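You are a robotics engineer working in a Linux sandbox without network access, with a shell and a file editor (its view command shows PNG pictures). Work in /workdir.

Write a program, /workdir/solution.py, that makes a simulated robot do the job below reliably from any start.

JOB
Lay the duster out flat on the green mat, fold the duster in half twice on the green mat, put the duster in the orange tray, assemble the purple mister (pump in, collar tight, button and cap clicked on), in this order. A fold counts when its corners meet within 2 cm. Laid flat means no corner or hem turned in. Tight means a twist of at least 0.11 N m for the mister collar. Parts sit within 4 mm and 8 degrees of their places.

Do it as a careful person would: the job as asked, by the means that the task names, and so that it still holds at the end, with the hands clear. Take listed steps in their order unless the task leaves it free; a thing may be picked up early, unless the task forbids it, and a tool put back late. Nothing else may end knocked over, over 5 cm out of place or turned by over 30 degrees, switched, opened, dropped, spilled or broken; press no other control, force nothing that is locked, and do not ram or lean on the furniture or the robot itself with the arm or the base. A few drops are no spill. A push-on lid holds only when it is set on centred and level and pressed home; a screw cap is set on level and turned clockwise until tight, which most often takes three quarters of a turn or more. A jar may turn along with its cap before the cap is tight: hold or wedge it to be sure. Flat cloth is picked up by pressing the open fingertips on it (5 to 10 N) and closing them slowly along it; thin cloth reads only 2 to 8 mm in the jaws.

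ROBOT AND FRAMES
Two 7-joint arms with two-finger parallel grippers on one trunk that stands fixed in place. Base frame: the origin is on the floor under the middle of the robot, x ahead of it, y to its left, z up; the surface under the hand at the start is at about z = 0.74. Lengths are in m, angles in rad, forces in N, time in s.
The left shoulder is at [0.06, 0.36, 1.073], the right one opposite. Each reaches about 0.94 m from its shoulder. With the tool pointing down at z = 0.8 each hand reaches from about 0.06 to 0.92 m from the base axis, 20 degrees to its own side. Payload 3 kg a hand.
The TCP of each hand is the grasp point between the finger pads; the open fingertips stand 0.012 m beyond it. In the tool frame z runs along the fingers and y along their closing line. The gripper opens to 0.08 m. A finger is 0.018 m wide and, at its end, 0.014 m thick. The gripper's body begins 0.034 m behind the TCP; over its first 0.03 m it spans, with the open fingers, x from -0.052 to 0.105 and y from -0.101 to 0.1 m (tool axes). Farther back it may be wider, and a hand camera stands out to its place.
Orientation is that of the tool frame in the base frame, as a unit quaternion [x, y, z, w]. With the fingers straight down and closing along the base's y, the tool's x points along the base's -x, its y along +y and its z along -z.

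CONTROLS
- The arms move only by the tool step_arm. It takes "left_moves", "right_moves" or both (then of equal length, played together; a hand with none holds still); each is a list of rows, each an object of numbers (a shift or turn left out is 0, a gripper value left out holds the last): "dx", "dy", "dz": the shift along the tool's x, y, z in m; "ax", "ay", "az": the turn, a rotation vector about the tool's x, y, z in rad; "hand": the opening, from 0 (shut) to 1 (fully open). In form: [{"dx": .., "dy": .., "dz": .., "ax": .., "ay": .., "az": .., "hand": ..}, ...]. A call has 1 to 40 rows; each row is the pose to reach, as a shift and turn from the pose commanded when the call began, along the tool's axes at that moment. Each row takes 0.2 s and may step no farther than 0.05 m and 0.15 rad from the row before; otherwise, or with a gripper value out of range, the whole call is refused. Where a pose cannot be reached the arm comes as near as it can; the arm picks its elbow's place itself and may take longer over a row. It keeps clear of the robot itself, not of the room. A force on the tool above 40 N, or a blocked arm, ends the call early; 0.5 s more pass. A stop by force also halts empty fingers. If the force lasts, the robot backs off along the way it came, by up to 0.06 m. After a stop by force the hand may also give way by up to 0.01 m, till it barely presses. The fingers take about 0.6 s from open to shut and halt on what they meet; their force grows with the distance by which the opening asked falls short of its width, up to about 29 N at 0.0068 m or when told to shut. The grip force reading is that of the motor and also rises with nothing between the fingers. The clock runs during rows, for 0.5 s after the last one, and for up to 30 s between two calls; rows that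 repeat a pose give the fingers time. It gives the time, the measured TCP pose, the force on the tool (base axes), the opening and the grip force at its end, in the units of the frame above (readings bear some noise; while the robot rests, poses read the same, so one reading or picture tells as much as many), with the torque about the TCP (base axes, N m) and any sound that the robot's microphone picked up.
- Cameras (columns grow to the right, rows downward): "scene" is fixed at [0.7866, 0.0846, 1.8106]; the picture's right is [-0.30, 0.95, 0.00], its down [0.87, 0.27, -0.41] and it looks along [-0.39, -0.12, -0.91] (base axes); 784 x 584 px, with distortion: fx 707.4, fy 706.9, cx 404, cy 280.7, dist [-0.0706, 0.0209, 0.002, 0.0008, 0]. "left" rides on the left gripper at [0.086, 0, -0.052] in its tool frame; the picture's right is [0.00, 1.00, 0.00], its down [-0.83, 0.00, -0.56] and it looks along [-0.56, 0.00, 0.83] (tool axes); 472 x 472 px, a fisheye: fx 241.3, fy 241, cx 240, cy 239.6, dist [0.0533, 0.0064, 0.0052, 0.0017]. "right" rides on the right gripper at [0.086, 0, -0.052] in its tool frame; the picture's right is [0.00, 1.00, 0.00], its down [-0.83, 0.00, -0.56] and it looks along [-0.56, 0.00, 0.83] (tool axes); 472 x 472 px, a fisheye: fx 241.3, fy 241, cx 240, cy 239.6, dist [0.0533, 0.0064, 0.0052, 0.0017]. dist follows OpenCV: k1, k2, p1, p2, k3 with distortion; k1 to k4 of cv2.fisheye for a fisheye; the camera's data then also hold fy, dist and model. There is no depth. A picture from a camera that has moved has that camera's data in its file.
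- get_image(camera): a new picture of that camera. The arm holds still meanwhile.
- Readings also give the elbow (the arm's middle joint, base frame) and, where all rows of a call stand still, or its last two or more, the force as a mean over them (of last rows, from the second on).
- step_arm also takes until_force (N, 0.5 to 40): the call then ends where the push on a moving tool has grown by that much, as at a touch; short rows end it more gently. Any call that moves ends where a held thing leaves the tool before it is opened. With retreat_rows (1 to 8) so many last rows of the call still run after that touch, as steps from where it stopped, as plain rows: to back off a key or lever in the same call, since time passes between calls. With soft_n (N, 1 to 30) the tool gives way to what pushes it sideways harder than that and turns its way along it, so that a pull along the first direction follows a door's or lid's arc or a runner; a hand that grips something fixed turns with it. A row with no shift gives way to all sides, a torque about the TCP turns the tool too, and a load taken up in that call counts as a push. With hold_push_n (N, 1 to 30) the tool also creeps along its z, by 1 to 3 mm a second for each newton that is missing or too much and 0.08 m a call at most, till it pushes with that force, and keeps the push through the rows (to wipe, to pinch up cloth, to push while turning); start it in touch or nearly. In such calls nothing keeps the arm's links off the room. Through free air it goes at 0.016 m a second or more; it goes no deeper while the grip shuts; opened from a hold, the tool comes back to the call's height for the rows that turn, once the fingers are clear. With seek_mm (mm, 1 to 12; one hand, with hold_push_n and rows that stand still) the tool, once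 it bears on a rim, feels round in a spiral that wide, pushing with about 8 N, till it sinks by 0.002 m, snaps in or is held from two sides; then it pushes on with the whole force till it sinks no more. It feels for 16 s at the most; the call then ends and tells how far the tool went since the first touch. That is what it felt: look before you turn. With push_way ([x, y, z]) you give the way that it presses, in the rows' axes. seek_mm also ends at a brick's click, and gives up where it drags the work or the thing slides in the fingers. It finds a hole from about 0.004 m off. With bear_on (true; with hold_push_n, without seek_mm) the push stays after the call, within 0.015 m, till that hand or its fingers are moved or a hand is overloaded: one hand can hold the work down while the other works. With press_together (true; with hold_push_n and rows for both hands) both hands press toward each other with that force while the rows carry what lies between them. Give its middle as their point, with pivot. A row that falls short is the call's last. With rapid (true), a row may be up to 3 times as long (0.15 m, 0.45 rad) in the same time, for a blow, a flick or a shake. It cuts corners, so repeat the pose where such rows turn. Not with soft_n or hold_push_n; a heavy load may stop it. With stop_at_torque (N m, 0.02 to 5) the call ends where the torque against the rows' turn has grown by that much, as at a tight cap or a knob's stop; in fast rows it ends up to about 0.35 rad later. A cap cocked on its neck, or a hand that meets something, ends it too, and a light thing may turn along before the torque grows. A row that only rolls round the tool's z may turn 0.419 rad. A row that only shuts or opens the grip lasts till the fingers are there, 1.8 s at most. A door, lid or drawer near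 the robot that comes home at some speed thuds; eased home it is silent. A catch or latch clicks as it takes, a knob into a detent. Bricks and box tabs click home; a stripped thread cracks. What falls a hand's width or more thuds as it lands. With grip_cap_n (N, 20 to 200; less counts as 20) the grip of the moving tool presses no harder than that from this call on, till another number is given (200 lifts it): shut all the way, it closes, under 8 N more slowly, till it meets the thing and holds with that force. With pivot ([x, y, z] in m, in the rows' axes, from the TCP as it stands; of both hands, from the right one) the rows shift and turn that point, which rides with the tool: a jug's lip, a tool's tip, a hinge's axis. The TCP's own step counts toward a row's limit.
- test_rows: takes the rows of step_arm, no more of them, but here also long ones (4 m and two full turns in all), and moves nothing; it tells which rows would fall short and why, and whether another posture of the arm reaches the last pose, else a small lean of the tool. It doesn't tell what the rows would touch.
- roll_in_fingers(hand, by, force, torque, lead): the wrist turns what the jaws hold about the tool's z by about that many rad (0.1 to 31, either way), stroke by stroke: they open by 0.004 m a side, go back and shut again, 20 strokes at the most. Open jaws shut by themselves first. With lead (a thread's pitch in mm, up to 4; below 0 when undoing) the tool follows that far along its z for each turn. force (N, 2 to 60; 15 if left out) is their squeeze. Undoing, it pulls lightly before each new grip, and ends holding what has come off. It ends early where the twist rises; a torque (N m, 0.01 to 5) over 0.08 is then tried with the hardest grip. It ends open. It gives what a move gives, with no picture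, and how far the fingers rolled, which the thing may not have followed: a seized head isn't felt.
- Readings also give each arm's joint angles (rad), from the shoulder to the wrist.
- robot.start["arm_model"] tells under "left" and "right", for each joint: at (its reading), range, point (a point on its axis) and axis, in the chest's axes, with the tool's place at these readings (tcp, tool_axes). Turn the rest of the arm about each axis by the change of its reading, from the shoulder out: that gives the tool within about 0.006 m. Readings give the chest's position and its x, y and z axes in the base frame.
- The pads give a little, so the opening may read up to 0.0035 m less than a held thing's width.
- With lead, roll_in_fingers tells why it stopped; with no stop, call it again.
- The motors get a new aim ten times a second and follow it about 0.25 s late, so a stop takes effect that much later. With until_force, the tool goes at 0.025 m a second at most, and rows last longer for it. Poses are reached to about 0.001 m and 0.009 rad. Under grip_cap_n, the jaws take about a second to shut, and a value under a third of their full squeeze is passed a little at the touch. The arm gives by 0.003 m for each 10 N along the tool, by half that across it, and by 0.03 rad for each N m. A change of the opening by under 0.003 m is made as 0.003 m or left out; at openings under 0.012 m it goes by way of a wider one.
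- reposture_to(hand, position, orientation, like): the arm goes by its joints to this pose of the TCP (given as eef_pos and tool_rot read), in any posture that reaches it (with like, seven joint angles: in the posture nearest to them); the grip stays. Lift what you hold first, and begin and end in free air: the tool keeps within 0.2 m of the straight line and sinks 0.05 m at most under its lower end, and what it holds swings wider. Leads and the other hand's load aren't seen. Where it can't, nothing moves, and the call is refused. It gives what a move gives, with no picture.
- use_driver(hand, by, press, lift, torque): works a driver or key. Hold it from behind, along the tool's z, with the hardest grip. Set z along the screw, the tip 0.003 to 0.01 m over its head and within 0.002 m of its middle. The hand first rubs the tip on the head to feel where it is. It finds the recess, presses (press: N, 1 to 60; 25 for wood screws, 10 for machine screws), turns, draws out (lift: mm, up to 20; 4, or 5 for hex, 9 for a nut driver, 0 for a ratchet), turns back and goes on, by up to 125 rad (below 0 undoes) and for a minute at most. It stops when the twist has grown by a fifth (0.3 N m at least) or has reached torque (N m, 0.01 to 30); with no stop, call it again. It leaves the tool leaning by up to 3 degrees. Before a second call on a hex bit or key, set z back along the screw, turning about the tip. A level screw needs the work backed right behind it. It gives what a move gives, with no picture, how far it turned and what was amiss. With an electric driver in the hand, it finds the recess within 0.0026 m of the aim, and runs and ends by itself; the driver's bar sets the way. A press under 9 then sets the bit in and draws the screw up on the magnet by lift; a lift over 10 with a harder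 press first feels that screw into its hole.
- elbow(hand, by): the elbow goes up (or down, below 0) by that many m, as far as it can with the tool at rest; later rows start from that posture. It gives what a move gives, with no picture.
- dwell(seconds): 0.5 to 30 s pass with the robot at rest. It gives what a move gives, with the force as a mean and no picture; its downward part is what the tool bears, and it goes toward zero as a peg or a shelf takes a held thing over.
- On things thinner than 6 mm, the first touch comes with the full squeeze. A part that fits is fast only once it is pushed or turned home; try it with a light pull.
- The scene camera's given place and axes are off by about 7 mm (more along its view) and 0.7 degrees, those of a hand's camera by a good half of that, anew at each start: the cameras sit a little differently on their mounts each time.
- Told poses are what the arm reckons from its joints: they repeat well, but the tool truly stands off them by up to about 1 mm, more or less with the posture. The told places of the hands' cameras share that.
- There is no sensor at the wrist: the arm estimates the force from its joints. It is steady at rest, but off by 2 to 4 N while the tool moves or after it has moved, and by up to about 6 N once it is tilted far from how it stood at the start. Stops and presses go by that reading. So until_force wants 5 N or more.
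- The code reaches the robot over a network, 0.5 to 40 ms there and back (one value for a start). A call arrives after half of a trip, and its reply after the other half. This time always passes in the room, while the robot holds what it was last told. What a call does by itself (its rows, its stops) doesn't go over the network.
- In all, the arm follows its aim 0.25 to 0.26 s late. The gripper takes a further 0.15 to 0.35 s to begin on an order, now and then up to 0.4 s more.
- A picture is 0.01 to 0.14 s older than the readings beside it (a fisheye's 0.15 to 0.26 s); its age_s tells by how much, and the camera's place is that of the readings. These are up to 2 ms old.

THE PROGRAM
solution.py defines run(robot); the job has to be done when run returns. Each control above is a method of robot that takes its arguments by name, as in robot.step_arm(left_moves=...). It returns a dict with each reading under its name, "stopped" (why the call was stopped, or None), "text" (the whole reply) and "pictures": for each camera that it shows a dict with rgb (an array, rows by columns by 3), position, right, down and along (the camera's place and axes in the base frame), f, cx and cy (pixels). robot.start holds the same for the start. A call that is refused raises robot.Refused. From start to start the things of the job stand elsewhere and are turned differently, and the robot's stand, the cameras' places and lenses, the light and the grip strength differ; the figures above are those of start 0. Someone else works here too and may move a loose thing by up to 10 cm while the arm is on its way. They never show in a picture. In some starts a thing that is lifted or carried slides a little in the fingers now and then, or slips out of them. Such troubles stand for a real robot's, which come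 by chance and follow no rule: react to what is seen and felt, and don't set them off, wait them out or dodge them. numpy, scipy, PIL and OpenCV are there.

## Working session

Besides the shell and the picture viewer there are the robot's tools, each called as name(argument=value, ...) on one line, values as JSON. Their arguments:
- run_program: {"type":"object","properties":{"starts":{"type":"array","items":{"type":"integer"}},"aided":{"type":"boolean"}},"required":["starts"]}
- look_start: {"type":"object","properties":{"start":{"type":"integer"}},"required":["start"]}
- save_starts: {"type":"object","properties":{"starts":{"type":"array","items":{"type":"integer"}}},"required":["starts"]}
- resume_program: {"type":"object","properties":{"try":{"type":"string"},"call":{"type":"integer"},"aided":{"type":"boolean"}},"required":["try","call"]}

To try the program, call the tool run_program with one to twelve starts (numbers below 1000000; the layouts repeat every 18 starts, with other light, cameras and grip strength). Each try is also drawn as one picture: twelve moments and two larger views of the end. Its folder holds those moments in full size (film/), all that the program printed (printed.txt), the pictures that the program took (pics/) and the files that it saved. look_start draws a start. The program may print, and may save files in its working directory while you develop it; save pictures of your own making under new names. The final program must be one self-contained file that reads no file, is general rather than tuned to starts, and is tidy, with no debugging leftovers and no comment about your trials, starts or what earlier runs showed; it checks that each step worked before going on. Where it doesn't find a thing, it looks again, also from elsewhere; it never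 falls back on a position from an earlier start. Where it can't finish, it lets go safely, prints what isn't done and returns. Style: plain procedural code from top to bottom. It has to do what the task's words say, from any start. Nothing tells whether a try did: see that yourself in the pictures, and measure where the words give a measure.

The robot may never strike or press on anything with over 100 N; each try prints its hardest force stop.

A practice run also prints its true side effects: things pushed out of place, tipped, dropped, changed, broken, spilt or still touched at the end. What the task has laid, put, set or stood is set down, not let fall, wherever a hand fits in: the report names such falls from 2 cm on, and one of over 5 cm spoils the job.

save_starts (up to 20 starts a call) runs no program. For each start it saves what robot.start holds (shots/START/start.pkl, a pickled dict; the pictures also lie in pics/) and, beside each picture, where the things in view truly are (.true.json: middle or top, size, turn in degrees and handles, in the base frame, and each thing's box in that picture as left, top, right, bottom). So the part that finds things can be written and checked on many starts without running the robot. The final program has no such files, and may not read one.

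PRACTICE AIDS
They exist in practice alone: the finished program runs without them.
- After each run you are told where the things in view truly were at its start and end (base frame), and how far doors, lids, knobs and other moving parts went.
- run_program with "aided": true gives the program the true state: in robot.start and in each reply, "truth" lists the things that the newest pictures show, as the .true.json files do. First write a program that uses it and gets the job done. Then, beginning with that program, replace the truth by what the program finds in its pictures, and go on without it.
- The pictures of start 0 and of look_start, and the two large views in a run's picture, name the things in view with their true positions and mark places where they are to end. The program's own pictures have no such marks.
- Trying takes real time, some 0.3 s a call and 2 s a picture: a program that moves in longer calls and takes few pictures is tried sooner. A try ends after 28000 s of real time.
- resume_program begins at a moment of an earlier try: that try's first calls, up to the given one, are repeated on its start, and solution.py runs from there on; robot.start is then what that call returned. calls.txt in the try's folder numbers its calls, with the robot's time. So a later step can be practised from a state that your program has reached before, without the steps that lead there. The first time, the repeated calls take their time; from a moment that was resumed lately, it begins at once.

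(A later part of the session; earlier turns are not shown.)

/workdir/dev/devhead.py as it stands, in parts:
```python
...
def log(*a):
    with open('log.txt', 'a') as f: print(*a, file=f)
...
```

```bash
cd /workdir; cat > dev/sl.sh <<'EOF'
#!/bin/bash
# short one-line-per-start story: sl.sh run 'pattern' width
for d in $(ls -d runs/$1_start* | sort -t t -k3 -n); do echo "== $d"; grep -v '^#' $d/log.txt | sed -e "s/{'name.*//" -e 's/array//g' -e 's/np.float64//g' -E -e 's/([0-9]\.[0-9]{3})[0-9]+/\1/g' -e 's/ +/ /g' -e "s/['()]//g" -e 's/ flat\?//' | grep -E "$2" | cut -c1-${3:-110} | tr '\n' '|'; echo; done
EOF
bash dev/sl.sh 050 '^(LOOK|MISS|RESULT|HEM|TUGGED|TAUT|APEX|REFUSED|NO POST)' 84
```

```text
== runs/050_start0
LOOK 12 call 48 t 51.7 0.343 [186, 13, 154, 6, 234, 54, 73, 5] |REFUSED right [ 0.475 -0.055 1.191 1.7 2.281 0.296] [ 0.25 0.11 0.01 2.45 2.11 2.1 -|NO POSTURE right [ 0.475 -0.055 1.191 1.7 2.281 0.296] [ 0.246 0.109 0.008 2.445 2.1|APEX 16 [[-0.041, 0.135], 1.469, 0.277] |TAUT 0.247 0.275 [0.6, 0.2, 0.2] [-1.3, 0.0, 0.3] 0.002 0.002|LOOK 17 call 99 t 135.7 0.344 [72, 16, 356, 52, 315, 67] |REFUSED right [ 0.501 -0.066 1.171 1.7 2.281 0.296] [ 0.2 0.21 0.01 2.37 2.07 2.13 -|NO POSTURE right [ 0.501 -0.066 1.171 1.7 2.281 0.296] [ 0.199 0.210 0.013 2.366 2.0|APEX 21 [[-0.073, 0.110], 1.669, 0.243] |TAUT 0.219 0.274 [0.9, 0.1, -0.5] [-3.4, -1.7, -1.5] 0.002 0.001|LOOK 22 call 148 t 222.0 0.514 [60, 5, 373, 22, 356, 153] |HEM 0.221 -0.45 {left: [0.026, 0.157], right: [-0.049, -0.013]}|TAUT 0.199 0.206 [0.7, -2.3, -1.0] [-2.2, 2.9, -0.3] 0.003 0.002|LOOK 23 call 170 t 265.9 0.482 [339, 51, 339, 166] |HEM 0.219 -2.83 {left: [-0.007, 0.077], right: [ 0.073, -0.077]}|REFUSED right [ 0.597 -0.009 0.98 1.884 -0.095 -0.031] [ 0.6 0.38 0. 1.78 -0.11 1.01|NO POSTURE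 right [ 0.597 -0.009 0.98 1.884 -0.095 -0.031] [ 6.001e-01 3.847e-01 7.99|TAUT 0.199 0.207 [0.5, -1.1, -1.1] [-3.7, 2.1, 0.4] 0.003 0.003|LOOK 24 call 192 t 305.6 0.417 [210, 29, 326, 38, 88, 6, 182, 11] |RESULT not flat|
== runs/050_start4
LOOK 12 call 48 t 52.9 0.285 [126, 41, 189, 27, 190, 47, 82, 5] |REFUSED right [0.5 0.01 1.143 1.7 2.281 0.296] [ 0.34 0.32 0.03 2.28 2.16 2.06 -2.54|NO POSTURE right [0.5 0.01 1.143 1.7 2.281 0.296] [ 0.341 0.324 0.031 2.276 2.163 2.|APEX 16 [[0.042, 0.031], 1.601, 0.236] |MISS|LOOK 17 call 110 t 152.0 0.284 [165, 33, 259, 17, 207, 28] |REFUSED right [0.545 0.064 1.063 1.7 2.281 0.296] [ 0.37 0.64 0.07 1.99 2.17 2.04 -2|NO POSTURE right [0.545 0.064 1.063 1.7 2.281 0.296] [ 0.373 0.641 0.065 1.993 2.165|APEX 21 [[0.052, 0.035], 1.516, 0.246] |TAUT 0.222 0.238 [0.2, -1.7, -0.7] [0.6, 4.9, 0.9] 0.002 0.001|LOOK 22 call 159 t 239.3 0.7 [161, 4, 71, 35, 302, 5, 208, 4, 302, 11] |HEM 0.293 -0.06 {left: [-0.098, 0.159], right: [-0.106, -0.091]}|REFUSED right [ 0.587 0.042 0.9 1.536 -0.1 0.003] [ 0.67 0.57 0. 1.69 -0.1 0.95 -0.8|NO POSTURE right [ 0.587 0.042 0.9 1.536 -0.1 0.003] [ 6.670e-01 5.732e-01 1.271e-03|LOOK 23 call 165 t 245.8 0.7 [163, 3, 71, 34, 304, 6, 208, 3, 302, 12] |HEM 0.294 -0.07 {left: [-0.098, 0.159], right: [-0.106, -0.091]}|TAUT 0.239 0.266 [-1.2, -2.4, -0.6] [1.0, 4.6, 0.6] 0.002 0.002|LOOK 24 call 192 t 295.4 0.767 [218, 3, 302, 3, 240, 11, 313, 12] |HEM 0.296 3.05 {left: [0.123, 0.126], right: [ 0.099, -0.131]}|TUGGED {left: [-0.064, -0.004], right: [-0.086, 0.003]} [[8.2, 2.2, 11.4], [7.6, 1.0|LOOK 25 call 206 t 318.9 0.835 [294, 15, 301, 3, 239, 9, 288, 27] |HEM 0.295 -3.08 {left: [0.079, 0.148], right: [ 0.094, -0.109]}|TUGGED {left: [-0.064, -0.014], right: [-0.009, -0.036]} [[8.1, 3.0, 12.4], [0.6, 7.|LOOK 26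 call 220 t 340.6 0.93 [297, 4, 304, 3, 276, 7, 303, 13] |HEM 0.297 -3.04 {left: [0.068, 0.154], right: [ 0.093, -0.105]}|TUGGED {left: [-0.027, -0.008], right: [-0.006, -0.011]} [[7.4, 1.9, 11.2], [3.2, 6.|LOOK 27 call 234 t 361.7 0.965 [302, 5, 304, 2, 294, 6, 301, 16] |HEM 0.298 -3.04 {left: [0.066, 0.154], right: [ 0.093, -0.104]}|TUGGED {left: [-0.02 , -0.002]} [[4.7, 0.6, 10.6]] |LOOK 28 call 245 t 376.0 0.957 [298, 3, 298, 3, 288, 6, 297, 8] |HEM 0.292 -3.03 {left: [0.06 , 0.152], right: [ 0.09 , -0.103]}|TAUT 0.243 0.268 [0.1, -0.3, -0.2] [1.3, 3.3, 1.4] 0.002 0.002|LOOK 29 call 267 t 419.3 0.722 [216, 2, 310, 3, 211, 5, 301, 3] |HEM 0.296 -0.0 {left: [-0.094, 0.152], right: [-0.098, -0.11 ]}|REFUSED right [ 0.587 0.047 0.9 1.555 -0.1 0.002] [ 0.67 0.58 0. 1.68 -0.1 0.95 -0.8|NO POSTURE right [ 0.587 0.047 0.9 1.555 -0.1 0.002] [ 6.728e-01 5.804e-01 1.321e-03|LOOK 30 call 273 t 425.9 0.722 [216, 2, 310, 2, 211, 5, 301, 3] |HEM 0.297 -0.0 {left: [-0.094, 0.152], right: [-0.098, -0.11 ]}|TAUT 0.249 0.270 [0.2, -2.5, -0.3] [2.4, 3.3, 0.3] 0.002 0.002|LOOK 31 call 297 t 466.4 0.786 [237, 6, 303, 2, 232, 5, 313, 6] |HEM 0.298 -3.14 {left: [0.112, 0.155], right: [ 0.113, -0.108]}|TUGGED {left: [-0.072, -0.002], right: [-0.067, 0.004]} [[8.5, 0.7, 13.4], [6.5, 0.7|LOOK 32 call 311 t 487.6 0.938 [296, 9, 303, 2, 292, 7, 293, 26] |HEM 0.298 -3.13 {left: [0.112, 0.154], right: [ 0.113, -0.107]}|TUGGED {left: [-0.031, 0. ]} [[7.8, 2.2, 12.4]] |LOOK 33 call 322 t 501.8 0.888 [271, 9, 294, 1, 276, 14, 305, 8] |HEM 0.289 3.11 {left: [0.101, 0.148], right: [ 0.096, -0.106]}|TAUT 0.240 0.268 [-0.1, -1.9, -1.0] [1.0, 2.9, 1.3] 0.002 0.002|LOOK 34 call 344 t 544.0 0.721 [215, 3, 312, 2, 210, 6, 300, 2] |HEM 0.294 -0.0 {left: [-0.094, 0.147], right: [-0.095, -0.113]}|REFUSED right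 [ 5.900e-01 4.300e-02 9.000e-01 1.561e+00 -1.000e-01 1.000e-03] [ 0.67|NO POSTURE right [ 5.900e-01 4.300e-02 9.000e-01 1.561e+00 -1.000e-01 1.000e-03] [ 6|LOOK 35 call 350 t 550.7 0.719 [216, 3, 311, 3, 210, 6, 300, 2] |HEM 0.294 -0.0 {left: [-0.094, 0.148], right: [-0.096, -0.112]}|TAUT 0.246 0.273 [-0.5, -2.4, 0.6] [0.5, 5.2, 0.1] 0.002 0.002|LOOK 36 call 376 t 589.0 0.752 [231, 5, 303, 2, 215, 3, 310, 8] |TUGGED {left: [-0.089, -0.001], right: [-0.073, 0.002]} [[5.4, 0.1, 9.2], [7.5, 1.6,|LOOK 37 call 390 t 609.4 0.926 [292, 10, 303, 2, 286, 10, 300, 25] |TUGGED {left: [-0.017, -0.002], right: [-0.011, -0.01 ]} [[5.0, 2.5, 8.3], [4.7, 2.8|LOOK 38 call 406 t 630.7 0.959 [298, 4, 303, 1, 292, 7, 299, 16] |TUGGED {left: [-0.021, -0. ]} [[7.3, 0.5, 11.0]] |LOOK 39 call 417 t 645.8 0.965 [297, 5, 303, 2, 288, 6, 291, 9] |TUGGED {left: [-0.016, 0.007], right: [-0.007, -0.01 ]} [[4.8, -1.0, 6.7], [2.6, 4.8|LOOK 40 call 433 t 667.0 0.985 [302, 3, 302, 2, 300, 3, 298, 14] |RESULT flat 40 call 433 t 667.0|LOOK 41 fold1 call 463 t 712.6 0.508 [295, 20, 153, 2, 306, 7, 154, 2] |RESULT fold1 41 call 463 [3. 3. 5. 5.] along [ 0. -0. -0. 0.] across [-148. -146. 14|RESULT MISS fold2|LOOK 42 call 496 t 758.4 0.513 [153, 1, 305, 7, 154, 2, 294, 11] |
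== runs/050_start6
LOOK 12 call 48 t 49.5 0.218 [89, 6, 130, 11, 98, 5, 114, 11, 116, 13] |REFUSED right [ 0.415 -0.088 1.219 1.7 2.281 0.296] [ 0.22 -0.13 -0.01 2.66 2.09 2.1|NO POSTURE right [ 0.415 -0.088 1.219 1.7 2.281 0.296] [ 0.219 -0.127 -0.011 2.658 2|APEX 16 [] |MISS|LOOK 17 call 94 t 125.1 0.24 [117, 17, 121, 9, 82, 1, 164, 23, 147, 34] |REFUSED right [ 0.466 -0.063 1.243 1.7 2.281 0.296] [ 0.26 -0.04 -0. 2.48 2.16 2.04 |NO POSTURE right [ 0.466 -0.063 1.243 1.7 2.281 0.296] [ 0.256 -0.037 -0.004 2.481 2|APEX 21 [[-0.025, 0.087], 1.653, 0.238] |TAUT 0.207 0.251 [0.7, -3.3, 1.0] [1.1, 3.3, -0.5] 0.003 0.001|LOOK 22 call 144 t 211.0 0.648 [235, 24, 324, 12, 184, 27, 287, 13] |HEM 0.264 -0.22 {left: [-0.055, 0.153], right: [-0.105, -0.062]}|TAUT 0.209 0.229 [0.1, -0.7, 0.2] [0.3, 1.1, -1.5] 0.002 0.002|LOOK 23 call 170 t 252.6 0.706 [277, 18, 229, 8, 356, 156] |HEM 0.273 -3.02 {left: [0.053, 0.164], right: [ 0.108, -0.082]}|TAUT 0.241 0.269 [-0.3, -2.5, 0.0] [-0.1, 1.5, -0.7] 0.002 0.002|LOOK 24 call 192 t 291.3 0.705 [214, 16, 324, 12, 206, 7, 283, 10] |HEM 0.286 -0.13 {left: [-0.066, 0.147], right: [-0.094, -0.093]}|TAUT 0.228 0.260 [0.4, -1.8, -1.4] [-0.2, 2.1, -0.2] 0.002 0.002|LOOK 25 call 219 t 334.2 0.778 [231, 9, 301, 12, 232, 12, 299, 8] |HEM 0.283 -3.09 {left: [0.081, 0.162], right: [ 0.111, -0.097]}|TAUT 0.248 0.268 [0.5, -1.2, -0.7] [-0.9, 4.0, -1.1] 0.003 0.002|LOOK 26 call 241 t 370.6 0.71 [212, 13, 320, 11, 206, 6, 295, 3] |HEM 0.296 -0.05 {left: [-0.083, 0.158], right: [-0.096, -0.096]}|REFUSED right [ 0.527 -0.057 0.9 1.524 -0.1 0.005] [ 0.59 0.29 0. 2.14 -0.12 0.77 -0|NO POSTURE right [ 0.527 -0.057 0.9 1.524 -0.1 0.005] [ 5.918e-01 2.940e-01 6.723e-0|LOOK 27 call 247 t 377.3 0.71 [213, 13, 321, 9, 205, 5, 295, 3] |HEM 0.296 -0.05 {left: [-0.083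, 0.158], right: [-0.096, -0.096]}|TAUT 0.239 0.260 [1.0, -1.7, 0.2] [0.0, 2.5, 0.1] 0.003 0.002|LOOK 28 call 271 t 417.9 0.767 [237, 9, 303, 9, 208, 5, 312, 5] |TUGGED {left: [-0.096, -0.011], right: [-0.066, -0.007]} [[7.4, 1.0, 9.7], [7.2, -0.|LOOK 29 call 285 t 440.1 0.958 [304, 4, 305, 10, 304, 3, 287, 32] |NO POSTURE left [ 0.318 0.217 0.9 -1.496 0.1 0.007] None|TUGGED {left: [0.001, 0.001], right: [ 0.001, -0.019]} [[-2.0, -3.7, 9.4], [-0.4, 2.|LOOK 30 call 300 t 463.1 0.979 [297, 4, 304, 10, 298, 6, 296, 17] |TUGGED {left: [-0.022, -0.002]} [[6.7, 0.4, 10.0]] |LOOK 31 call 311 t 476.1 0.959 [294, 3, 300, 10, 293, 5, 291, 11] |RESULT flat 31 call 311 t 476.1|LOOK 32 fold1 call 334 t 512.0 0.51 [155, 2, 312, 8, 147, 1, 292, 12] |RESULT fold1 32 call 334 [22. 9. 9. 22.] along [ 1. 3. 4. -8.] across [ 156. -142. -|RESULT MISS fold2|LOOK 33 call 364 t 556.3 0.511 [155, 2, 312, 8, 147, 1, 292, 10] |
== runs/050_start9
LOOK 12 call 48 t 55.6 0.253 [122, 41, 43, 4, 190, 134, 72, 5] |REFUSED right [ 0.562 -0.041 1.223 1.7 2.281 0.296] [ 0.22 0.25 0.03 2.16 2.17 2.01 |NO POSTURE right [ 0.562 -0.041 1.223 1.7 2.281 0.296] [ 0.223 0.249 0.027 2.156 2.1|APEX 16 [[0.010 , 0.090], 1.578, 0.259, [-0.131, 0.170], 1.637, 0.294] |TAUT 0.233 0.263 [0.5, -2.2, 0.0] [-0.1, 2.7, -0.6] 0.002 0.001|LOOK 17 call 97 t 137.2 0.759 [226, 3, 306, 7, 221, 5, 294, 3] |HEM 0.293 -0.08 {left: [-0.093, 0.166], right: [-0.111, -0.088]}|REFUSED right [ 0.684 0.003 0.9 1.498 -0.1 0.007] [ 0.54 0.75 0. 1.38 -0.09 1.07 -0.|NO POSTURE right [ 0.684 0.003 0.9 1.498 -0.1 0.007] [ 5.437e-01 7.546e-01 7.479e-04|LOOK 18 call 103 t 144.4 0.757 [225, 4, 305, 7, 221, 4, 294, 3] |HEM 0.293 -0.08 {left: [-0.093, 0.166], right: [-0.111, -0.089]}|TAUT 0.244 0.271 [0.5, -3.8, 0.2] [-0.4, 3.5, -0.6] 0.002 0.002|LOOK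 19 call 125 t 184.0 0.724 [213, 2, 300, 4, 220, 12, 311, 6] |HEM 0.295 -3.13 {left: [0.094, 0.149], right: [ 0.095, -0.112]}|TUGGED {left: [-0.084, -0.01 ], right: [-0.091, -0.007]} [[5.6, 0.9, 7.4], [5.5, 0.7|LOOK 20 call 139 t 207.2 0.941 [290, 4, 300, 4, 300, 7, 290, 33] |HEM 0.295 -3.14 {left: [0.095, 0.148], right: [ 0.096, -0.113]}|TUGGED {left: [-0.004, 0.011], right: [-0.013, -0.007]} [[3.2, -4.9, 6.7], [4.8, 1.3|LOOK 21 call 153 t 227.1 0.999 [298, 2, 300, 4, 296, 3, 301, 4] |RESULT flat 21 call 153 t 227.1|LOOK 22 fold1 call 173 t 259.8 0.512 [295, 12, 153, 1, 307, 8, 151, 5] |RESULT fold1 22 call 173 [4. 4. 9. 9.] along [ 2. 3. -6. 1.] across [-151. -147. 151|RESULT MISS fold2|LOOK 23 call 204 t 306.0 0.517 [295, 8, 152, 2, 307, 8, 151, 5] |
== runs/050_start14
LOOK 12 call 48 t 57.3 0.239 [270, 44, 113, 9, 86, 29, 135, 8] |REFUSED right [0.612 0.003 1.119 1.7 2.281 0.296] [ 0.25 0.6 0.06 1.89 2.14 2.02 -2.|NO POSTURE right [0.612 0.003 1.119 1.7 2.281 0.296] [ 0.246 0.600 0.058 1.894 2.140|APEX 16 [[0.030, 0.066], 1.894, 0.252] |TAUT 0.216 0.264 [0.4, -4.0, 1.9] [0.7, 0.8, -0.4] 0.002 0.001|LOOK 17 call 97 t 138.8 0.748 [227, 10, 314, 11, 227, 4, 286, 3] |HEM 0.288 0.0 {left: [-0.11 , 0.154], right: [-0.108, -0.097]}|REFUSED right [ 7.300e-01 -1.000e-03 9.000e-01 1.581e+00 -1.000e-01 -1.000e-03] [ 0.|NO POSTURE right [ 7.300e-01 -1.000e-03 9.000e-01 1.581e+00 -1.000e-01 -1.000e-03] [|LOOK 18 call 103 t 147.5 0.748 [228, 10, 313, 12, 227, 3, 286, 3] |HEM 0.288 0.0 {left: [-0.11 , 0.155], right: [-0.108, -0.097]}|TAUT 0.239 0.270 [0.2, -2.4, 0.3] [1.3, 2.0, -0.1] 0.008 0.004|LOOK 19 call 125 t 188.9 0.74 [215, 7, 300, 4, 218, 7, 310, 3] |HEM 0.297 -3.13 {left: [0.093, 0.153], right: None}|TUGGED {left: [-0.086, -0. ], right: [-0.089, 0.002]} [[4.4, -2.2, 6.6],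 [6.1, -1.4,|LOOK 20 call 139 t 210.8 0.952 [301, 5, 302, 5, 301, 5, 286, 31] |HEM 0.299 -3.14 {left: [0.094, 0.153], right: None}|TUGGED {left: [-0.035, -0.001]} [[7.7, 0.2, 11.7]] |LOOK 21 call 150 t 225.3 0.936 [282, 3, 295, 4, 290, 11, 290, 17] |HEM 0.291 3.11 {left: [0.082, 0.142], right: None}|TUGGED {left: [-0.014, 0.016], right: [-0.022, -0.001]} [[4.2, -6.6, 10.1], [6.4, -1|LOOK 22 call 165 t 248.0 0.975 [297, 5, 300, 4, 297, 2, 298, 15] |HEM 0.297 3.09 {left: [0.082, 0.14 ], right: [ 0.07 , -0.121]}|TUGGED {left: [-0.019, 0.001]} [[7.7, -1.4, 11.4]] |LOOK 23 call 176 t 263.6 0.977 [296, 6, 299, 5, 298, 5, 291, 11] |RESULT flat 23 call 176 t 263.6|LOOK 24 fold1 call 196 t 301.2 0.516 [294, 8, 153, 2, 306, 8, 150, 2] |RESULT fold1 24 call 196 [4. 2. 2. 4.] along [-2. 1. -0. 1.] across [-148. 147. 148.|RESULT MISS fold2|LOOK 25 call 227 t 348.7 0.516 [295, 8, 153, 1, 306, 8, 151, 2] |
== runs/050_start15
LOOK 12 call 48 t 53.9 0.267 [106, 38, 187, 8, 130, 6, 114, 20, 93, 6] |REFUSED right [ 0.566 -0.154 1.219 1.7 2.281 0.296] [ 0. 0.23 0.01 2.21 2.03 2.17 -2|NO POSTURE right [ 0.566 -0.154 1.219 1.7 2.281 0.296] [ 0.004 0.226 0.013 2.212 2.0|APEX 16 [[0.025 , 0.046], 1.564, 0.234, [-0.074, 0.155], 1.198, 0.286] |TAUT 0.210 0.239 [-0.3, -2.7, -1.3] [-0.3, 2.8, 1.1] 0.009 0.002|LOOK 17 call 97 t 135.3 0.749 [216, 16, 382, 158, 301, 9] |HEM 0.294 -0.09 {left: [-0.101, 0.166], right: [-0.12 , -0.088]}|LOOK 18 call 136 t 183.3 0.736 [217, 13, 298, 24, 207, 2, 298, 3] |HEM 0.291 -0.02 {left: [-0.116, 0.164], right: [-0.122, -0.087]}|REFUSED right [ 0.609 -0.096 0.9 1.543 -0.1 0.003] [ 0.47 0.42 0. 1.95 -0.12 0.82 -0|NO POSTURE right [ 0.609 -0.096 0.9 1.543 -0.1 0.003] [ 4.659e-01 4.185e-01 3.616e-0|LOOK 19 call 142 t 190.7 0.737 [216, 12, 296, 25, 207, 2, 298, 2] |HEM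 0.29 -0.02 {left: [-0.116, 0.165], right: [-0.122, -0.087]}|TAUT 0.239 0.265 [1.9, -2.6, 2.1] [-2.7, 2.1, -1.0] 0.002 0.002|LOOK 20 call 168 t 228.9 0.769 [233, 5, 294, 3, 231, 8, 314, 6] |HEM 0.291 -3.13 {left: [0.109, 0.144], right: [ 0.111, -0.111]}|TUGGED {left: [-0.073, -0.014], right: [-0.07 , -0.008]} [[6.4, 1.1, 9.8], [5.7, 0.9|LOOK 21 call 182 t 250.9 0.928 [299, 6, 295, 3, 302, 11, 285, 36] |HEM 0.291 -3.13 {left: [0.109, 0.144], right: [ 0.11 , -0.112]}|TUGGED {left: [-0.04 , -0.001]} [[5.2, 0.9, 7.3]] |LOOK 22 call 193 t 265.7 0.916 [290, 8, 290, 4, 286, 7, 298, 19] |HEM 0.284 -3.09 {left: [0.088, 0.143], right: [ 0.101, -0.104]}|TUGGED {left: [-0.017, -0.007], right: [-0.013, -0.017]} [[6.1, 3.4, 8.7], [1.4, 5.2|LOOK 23 call 207 t 285.1 0.95 [297, 6, 291, 3, 303, 7, 294, 18] |HEM 0.285 -3.09 {left: [0.088, 0.142], right: [ 0.102, -0.106]}|TUGGED {left: [-0.022, -0.002]} [[6.2, -1.7, 9.1]] |LOOK 24 call 218 t 298.3 0.944 [291, 5, 292, 3, 298, 6, 295, 14] |RESULT flat 24 call 218 t 298.3|LOOK 25 fold1 call 238 t 332.6 0.504 [286, 22, 153, 2, 314, 7, 154, 7] |RESULT fold1 25 call 238 [ 8. 8. 12. 12.] along [ 2. 3. -6. 1.] across [-151. -144. |RESULT MISS fold2|LOOK 26 call 269 t 376.1 0.506 [286, 21, 153, 2, 314, 7, 155, 6] |
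== runs/050_start20
LOOK 12 call 48 t 53.4 0.229 [56, 8, 117, 35, 133, 12, 126, 5, 87, 22, 87, 8] |APEX 16 [[0.005, 0.004], 1.633, 0.191, [-0.044, 0.117], 2.128, 0.259] |TAUT 0.200 0.260 [-0.2, -4.0, -1.1] [-0.2, 2.3, -0.7] 0.002 0.001|LOOK 17 call 97 t 138.8 0.855 [306, 4, 290, 24, 229, 12, 289, 6] |HEM 0.282 -0.19 {left: [-0.089, 0.183], right: [-0.142, -0.059]}|REFUSED right [ 0.675 0.004 0.9 1.368 -0.098 0.02 ] [ 0.55 0.74 0. 1.41 -0.08 1.07 -|NO POSTURE right [ 0.675 0.004 0.9 1.368 -0.098 0.02 ] [ 5.500e-01 7.356e-01 5.879e-|LOOK 18 call 103 t 145.8 0.856 [307, 3, 290, 24, 230, 12, 291, 5] |HEM 0.281 -0.19 {left: [-0.091, 0.182], right: [-0.142, -0.059]}|TAUT 0.234 0.258 [0.8, -2.0, -1.5] [-0.6, 2.8, -0.2] 0.002 0.002|LOOK 19 call 126 t 182.7 0.773 [233, 3, 294, 2, 229, 6, 311, 5] |HEM 0.29 -3.13 {left: [0.107, 0.148], right: [ 0.111, -0.108]}|TUGGED {left: [-0.075, -0.012], right: [-0.07 , -0.008]} [[8.1, 1.8, 10.7], [4.1, -1|LOOK 20 call 140 t 204.3 0.935 [295, 6, 295, 2, 301, 9, 290, 33] |HEM 0.29 -3.12 {left: [0.107, 0.148], right: [ 0.111, -0.108]}|TUGGED {left: [-0.037, -0.001]} [[6.2, 1.4, 7.7]] |LOOK 21 call 151 t 219.2 0.933 [274, 8, 292, 2, 286, 5, 297, 11] |HEM 0.286 -3.14 {left: [0.094, 0.143], right: [ 0.094, -0.11 ]}|TUGGED {left: [-0.018, 0.005], right: [-0.03 , -0.006]} [[5.6, -2.0, 9.3], [3.1, -0.|LOOK 22 call 165 t 238.8 0.982 [306, 2, 292, 2, 302, 4, 293, 15] |HEM 0.287 -3.14 {left: [0.095, 0.143], right: [ 0.095, -0.112]}|TUGGED {left: [-0.019, 0. ]} [[8.7, 0.6, 11.2]] |LOOK 23 call 176 t 255.3 0.958 [305, 5, 292, 3, 292, 4, 287, 14] |HEM 0.288 -3.11 {left: [0.084, 0.143], right: [ 0.093, -0.112]}|TAUT 0.244 0.268 [2.0, -3.2, -0.6] [0.4, 1.7, 0.5] 0.003 0.002|LOOK 24 call 198 t 296.4 0.763 [244, 8, 315, 6, 212, 7, 300, 2] |HEM 0.296 -0.08 {left: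 [-0.097, 0.169], right: [-0.122, -0.091]}|REFUSED right [ 6.350e-01 -1.000e-03 9.000e-01 1.481e+00 -1.000e-01 9.000e-03] [ 0.5|NO POSTURE right [ 6.350e-01 -1.000e-03 9.000e-01 1.481e+00 -1.000e-01 9.000e-03] [ |LOOK 25 call 204 t 304.0 0.761 [243, 7, 314, 7, 212, 7, 300, 1] |HEM 0.296 -0.08 {left: [-0.097, 0.17 ], right: [-0.121, -0.091]}|TAUT 0.249 0.267 [1.3, -2.3, -0.1] [1.4, 0.4, 0.3] 0.002 0.002|LOOK 26 call 230 t 344.4 0.779 [234, 6, 303, 3, 226, 6, 313, 3] |HEM 0.297 -3.13 {left: [0.107, 0.15 ], right: [ 0.112, -0.112]}|TUGGED {left: [-0.078, -0.01 ], right: [-0.07 , -0.004]} [[7.8, 2.3, 13.3], [4.5, -0|LOOK 27 call 244 t 366.2 0.957 [298, 4, 303, 3, 296, 8, 293, 23] |HEM 0.298 -3.13 {left: [0.107, 0.151], right: [ 0.111, -0.114]}|TUGGED {left: [-0.027, -0. ]} [[7.8, 0.0, 11.9]] |LOOK 28 call 255 t 382.8 0.929 [294, 4, 302, 4, 274, 4, 293, 12] |HEM 0.294 -3.09 {left: [0.09 , 0.151], right: [ 0.106, -0.108]}|TUGGED {left: [-0.029, -0.01 ], right: [-0.009, -0.025]} [[8.3, 2.4, 10.5], [1.2, 2.|LOOK 29 call 269 t 404.3 0.983 [295, 5, 306, 5, 296, 2, 300, 10] |RESULT flat 29 call 269 t 404.3|LOOK 30 fold1 call 289 t 441.3 0.503 [292, 19, 154, 5, 314, 7, 150, 2] |RESULT fold1 30 call 289 [7. 7. 7. 7.] along [ 3. 3. -5. -1.] across [-151. -144. 15|RESULT MISS fold2|LOOK 31 call 319 t 487.9 0.508 [153, 5, 313, 7, 150, 2, 291, 15] |
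== runs/050_start25
LOOK 12 call 48 t 56.4 0.28 [157, 21, 213, 31, 103, 5, 146, 10] |APEX 16 [[0.001, 0.037], 1.929, 0.212] |TAUT 0.199 0.241 [-0.7, -5.7, -1.3] [-0.3, 4.3, -1.6] 0.002 0.002|LOOK 17 call 97 t 134.7 0.771 [277, 10, 271, 18, 231, 16, 266, 3] |HEM 0.265 -0.18 {left: [-0.099, 0.165], right: [-0.142, -0.062]}|TAUT 0.215 0.243 [0.2, -2.3, -1.0] [0.0, 0.1, -3.3] 0.003 0.002|LOOK 18 call 123 t 173.7 0.768 [244, 2, 290, 4, 219, 3, 305, 3] |HEM 0.289 -3.07 {left: [0.104, 0.161], right: [ 0.124, -0.091]}|TUGGED {left: [-0.085, -0.017], right: [-0.058, -0.019]} [[10.2, 1.1, 11.0], [3.7, 2|LOOK 19 call 137 t 194.7 0.838 [288, 6, 296, 3, 225, 12, 305, 10] |HEM 0.293 -2.84 {left: None, right: [ 0.116, -0.058]}|APEX 23 [[ 0.025 , -0.010], 1.669, 0.197, [-0.020, 0.134], 1.836, 0.283] |TAUT 0.199 0.222 [-0.4, -2.6, -0.2] [-0.5, 1.6, -0.6] 0.002 0.001|LOOK 24 call 186 t 277.2 0.568 [244, 30, 235, 6, 225, 14, 200, 3] |HEM 0.197 0.01 {left: [-0.111, 0.148], right: [-0.115, -0.013]}|REFUSED right [ 4.090e-01 2.050e-01 9.800e-01 1.579e+00 -1.000e-01 -1.000e-03] [ 1.0|NO POSTURE right [ 4.090e-01 2.050e-01 9.800e-01 1.579e+00 -1.000e-01 -1.000e-03] [ |TAUT 0.198 0.229 [-1.8, -1.2, -1.5] [1.8, 4.2, -2.7] 0.002 0.002|LOOK 25 call 212 t 317.9 0.638 [243, 4, 237, 4, 222, 2, 248, 9] |HEM 0.234 -3.07 {left: [0.112, 0.143], right: [ 0.128, -0.054]}|TAUT 0.201 0.225 [1.5, -0.3, -0.3] [-0.9, 1.5, -1.1] 0.002 0.008|LOOK 26 call 234 t 362.9 0.627 [249, 8, 242, 5, 201, 4, 248, 3] |HEM 0.243 -0.08 {left: [-0.096, 0.128], right: [-0.116, -0.081]}|TAUT 0.198 0.222 [0.0, -2.5, -2.6] [0.0, 0.8, -2.4] 0.002 0.003|LOOK 27 call 258 t 407.2 0.617 [226, 6, 230, 4, 223, 3, 255, 4] |HEM 0.228 3.12 {left: [0.108, 0.122], right: [ 0.103, -0.071]}|REFUSED right [ 0.627 0.147 0.98 1.55 -0.073 -0.028] [ 0.75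 0.82 0. 1.06 -0.08 1.29 |NO POSTURE right [ 0.627 0.147 0.98 1.55 -0.073 -0.028] [ 7.465e-01 8.209e-01 7.636e|TAUT 0.198 0.203 [-1.4, -0.2, -1.5] [-0.9, 3.5, -1.9] 0.003 0.002|LOOK 28 call 280 t 451.0 0.622 [246, 6, 243, 5, 192, 6, 251, 3] |HEM 0.247 -0.08 {left: [-0.094, 0.134], right: [-0.113, -0.077]}|TAUT 0.2 0.226 [0.4, -3.3, -1.6] [1.5, 2.2, -1.7] 0.002 0.003|LOOK 29 call 304 t 494.3 0.617 [236, 26, 235, 3, 225, 2, 222, 15] |RESULT not flat|
== runs/050_start31
LOOK 12 call 48 t 53.2 0.197 [174, 10, 140, 11, 133, 21, 116, 9] |APEX 16 [[-0.007, 0.015], 1.693, 0.189] |TAUT 0.199 0.228 [-0.3, -3.0, -1.3] [0.2, 0.5, 1.2] 0.002 0.002|LOOK 17 call 99 t 131.1 0.759 [260, 27, 245, 35, 235, 15, 292, 1] |HEM 0.293 -0.15 {left: [-0.095, 0.164], right: [-0.132, -0.088]}|REFUSED right [ 6.52e-01 1.21e-01 9.00e-01 1.42e+00 -8.60e-02 -1.00e-03] [ 0.7 0.93 |NO POSTURE right [ 6.52e-01 1.21e-01 9.00e-01 1.42e+00 -8.60e-02 -1.00e-03] [ 6.967e|LOOK 18 call 105 t 138.0 0.758 [261, 27, 245, 35, 234, 16, 292, 1] |HEM 0.292 -0.15 {left: [-0.095, 0.162], right: [-0.132, -0.087]}|TAUT 0.241 0.269 [0.8, -2.7, -2.1] [-1.4, 1.4, 0.0] 0.002 0.002|LOOK 19 call 131 t 177.3 0.735 [216, 3, 293, 3, 230, 4, 310, 5] |HEM 0.29 3.12 {left: [0.108, 0.132], right: [ 0.102, -0.118]}|TUGGED {left: [-0.074, -0.012], right: [-0.088, -0.009]} [[6.4, 1.1, 8.0], [4.7, -0.|LOOK 20 call 145 t 198.8 0.926 [290, 6, 294, 4, 293, 12, 294, 24] |HEM 0.291 3.12 {left: [0.106, 0.133], right: [ 0.101, -0.119]}|TUGGED {left: [-0.01 , 0.007], right: [-0.013, -0.007]} [[6.0, -2.1, 4.8], [4.6, 2.2|LOOK 21 call 159 t 219.1 0.96 [300, 4, 294, 4, 295, 9, 299, 16] |HEM 0.291 3.13 {left: [0.106, 0.132], right: [ 0.101, -0.119]}|TAUT 0.239 0.262 [0.6, -2.0, -1.0] [-0.3, 0.4, 1.0] 0.003 0.002|LOOK 22 call 181 t 259.8 0.732 [216, 7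, 315, 5, 213, 4, 302, 1] |HEM 0.299 -0.0 {left: [-0.097, 0.156], right: [-0.1 , -0.106]}|REFUSED right [ 6.370e-01 1.000e-01 9.000e-01 1.558e+00 -1.000e-01 1.000e-03] [ 0.69|NO POSTURE right [ 6.370e-01 1.000e-01 9.000e-01 1.558e+00 -1.000e-01 1.000e-03] [ 6|LOOK 23 call 187 t 266.8 0.733 [216, 6, 315, 4, 214, 5, 302, 1] |HEM 0.299 -0.0 {left: [-0.096, 0.156], right: [-0.1 , -0.106]}|TAUT 0.249 0.272 [0.2, -2.9, -1.7] [-1.2, 2.4, 2.0] 0.002 0.002|LOOK 24 call 214 t 306.5 0.738 [212, 5, 301, 5, 222, 4, 312, 4] |HEM 0.295 3.12 {left: [0.103, 0.138], right: [ 0.097, -0.119]}|TUGGED {left: [-0.082, -0.005], right: [-0.091, -0. ]} [[6.5, 0.2, 6.8], [6.0, -2.4,|LOOK 25 call 228 t 329.9 0.963 [289, 6, 302, 5, 297, 6, 298, 20] |HEM 0.296 3.12 {left: [0.102, 0.14 ], right: [ 0.097, -0.119]}|TUGGED {left: [-0.006, 0.006], right: [-0.014, -0.003]} [[3.3, -3.5, 5.0], [3.7, 0.8|LOOK 26 call 242 t 351.9 1.0 [300, 4, 303, 5, 296, 4, 301, 8] |RESULT flat 26 call 242 t 351.9|LOOK 27 fold1 call 262 t 387.3 0.509 [297, 9, 153, 2, 307, 7, 149, 2] |RESULT fold1 27 call 262 [3. 3. 9. 9.] along [ 1. 0. -1. -1.] across [-148. -148. 15|RESULT MISS fold2|LOOK 28 call 291 t 428.6 0.51 [153, 2, 307, 7, 149, 2, 297, 8] |
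== runs/050_start35
LOOK 12 call 48 t 55.0 0.266 [229, 43, 118, 5, 126, 27, 122, 15] |APEX 16 [[0.047, 0.075], 1.563, 0.271] |TAUT 0.243 0.273 [-0.4, -4.6, 0.0] [1.1, 2.8, 0.3] 0.009 0.001|LOOK 17 call 97 t 134.2 0.693 [182, 44, 323, 16, 212, 8, 301, 19] |HEM 0.292 -0.03 {left: [-0.094, 0.159], right: [-0.098, -0.07 ]}|TAUT 0.217 0.247 [1.8, -2.0, 0.9] [-0.8, 3.7, -1.6] 0.009 0.002|LOOK 18 call 119 t 174.6 0.716 [193, 11, 300, 4, 223, 1, 307, 13] |HEM 0.296 3.14 {left: [0.099, 0.14 ], right: None}|MISS|LOOK 22 call 154 t 234.3 0.203 [77, 6, 100, 17, 94, 11, 80, 4, 132, 15] |RESULT not flat|
```

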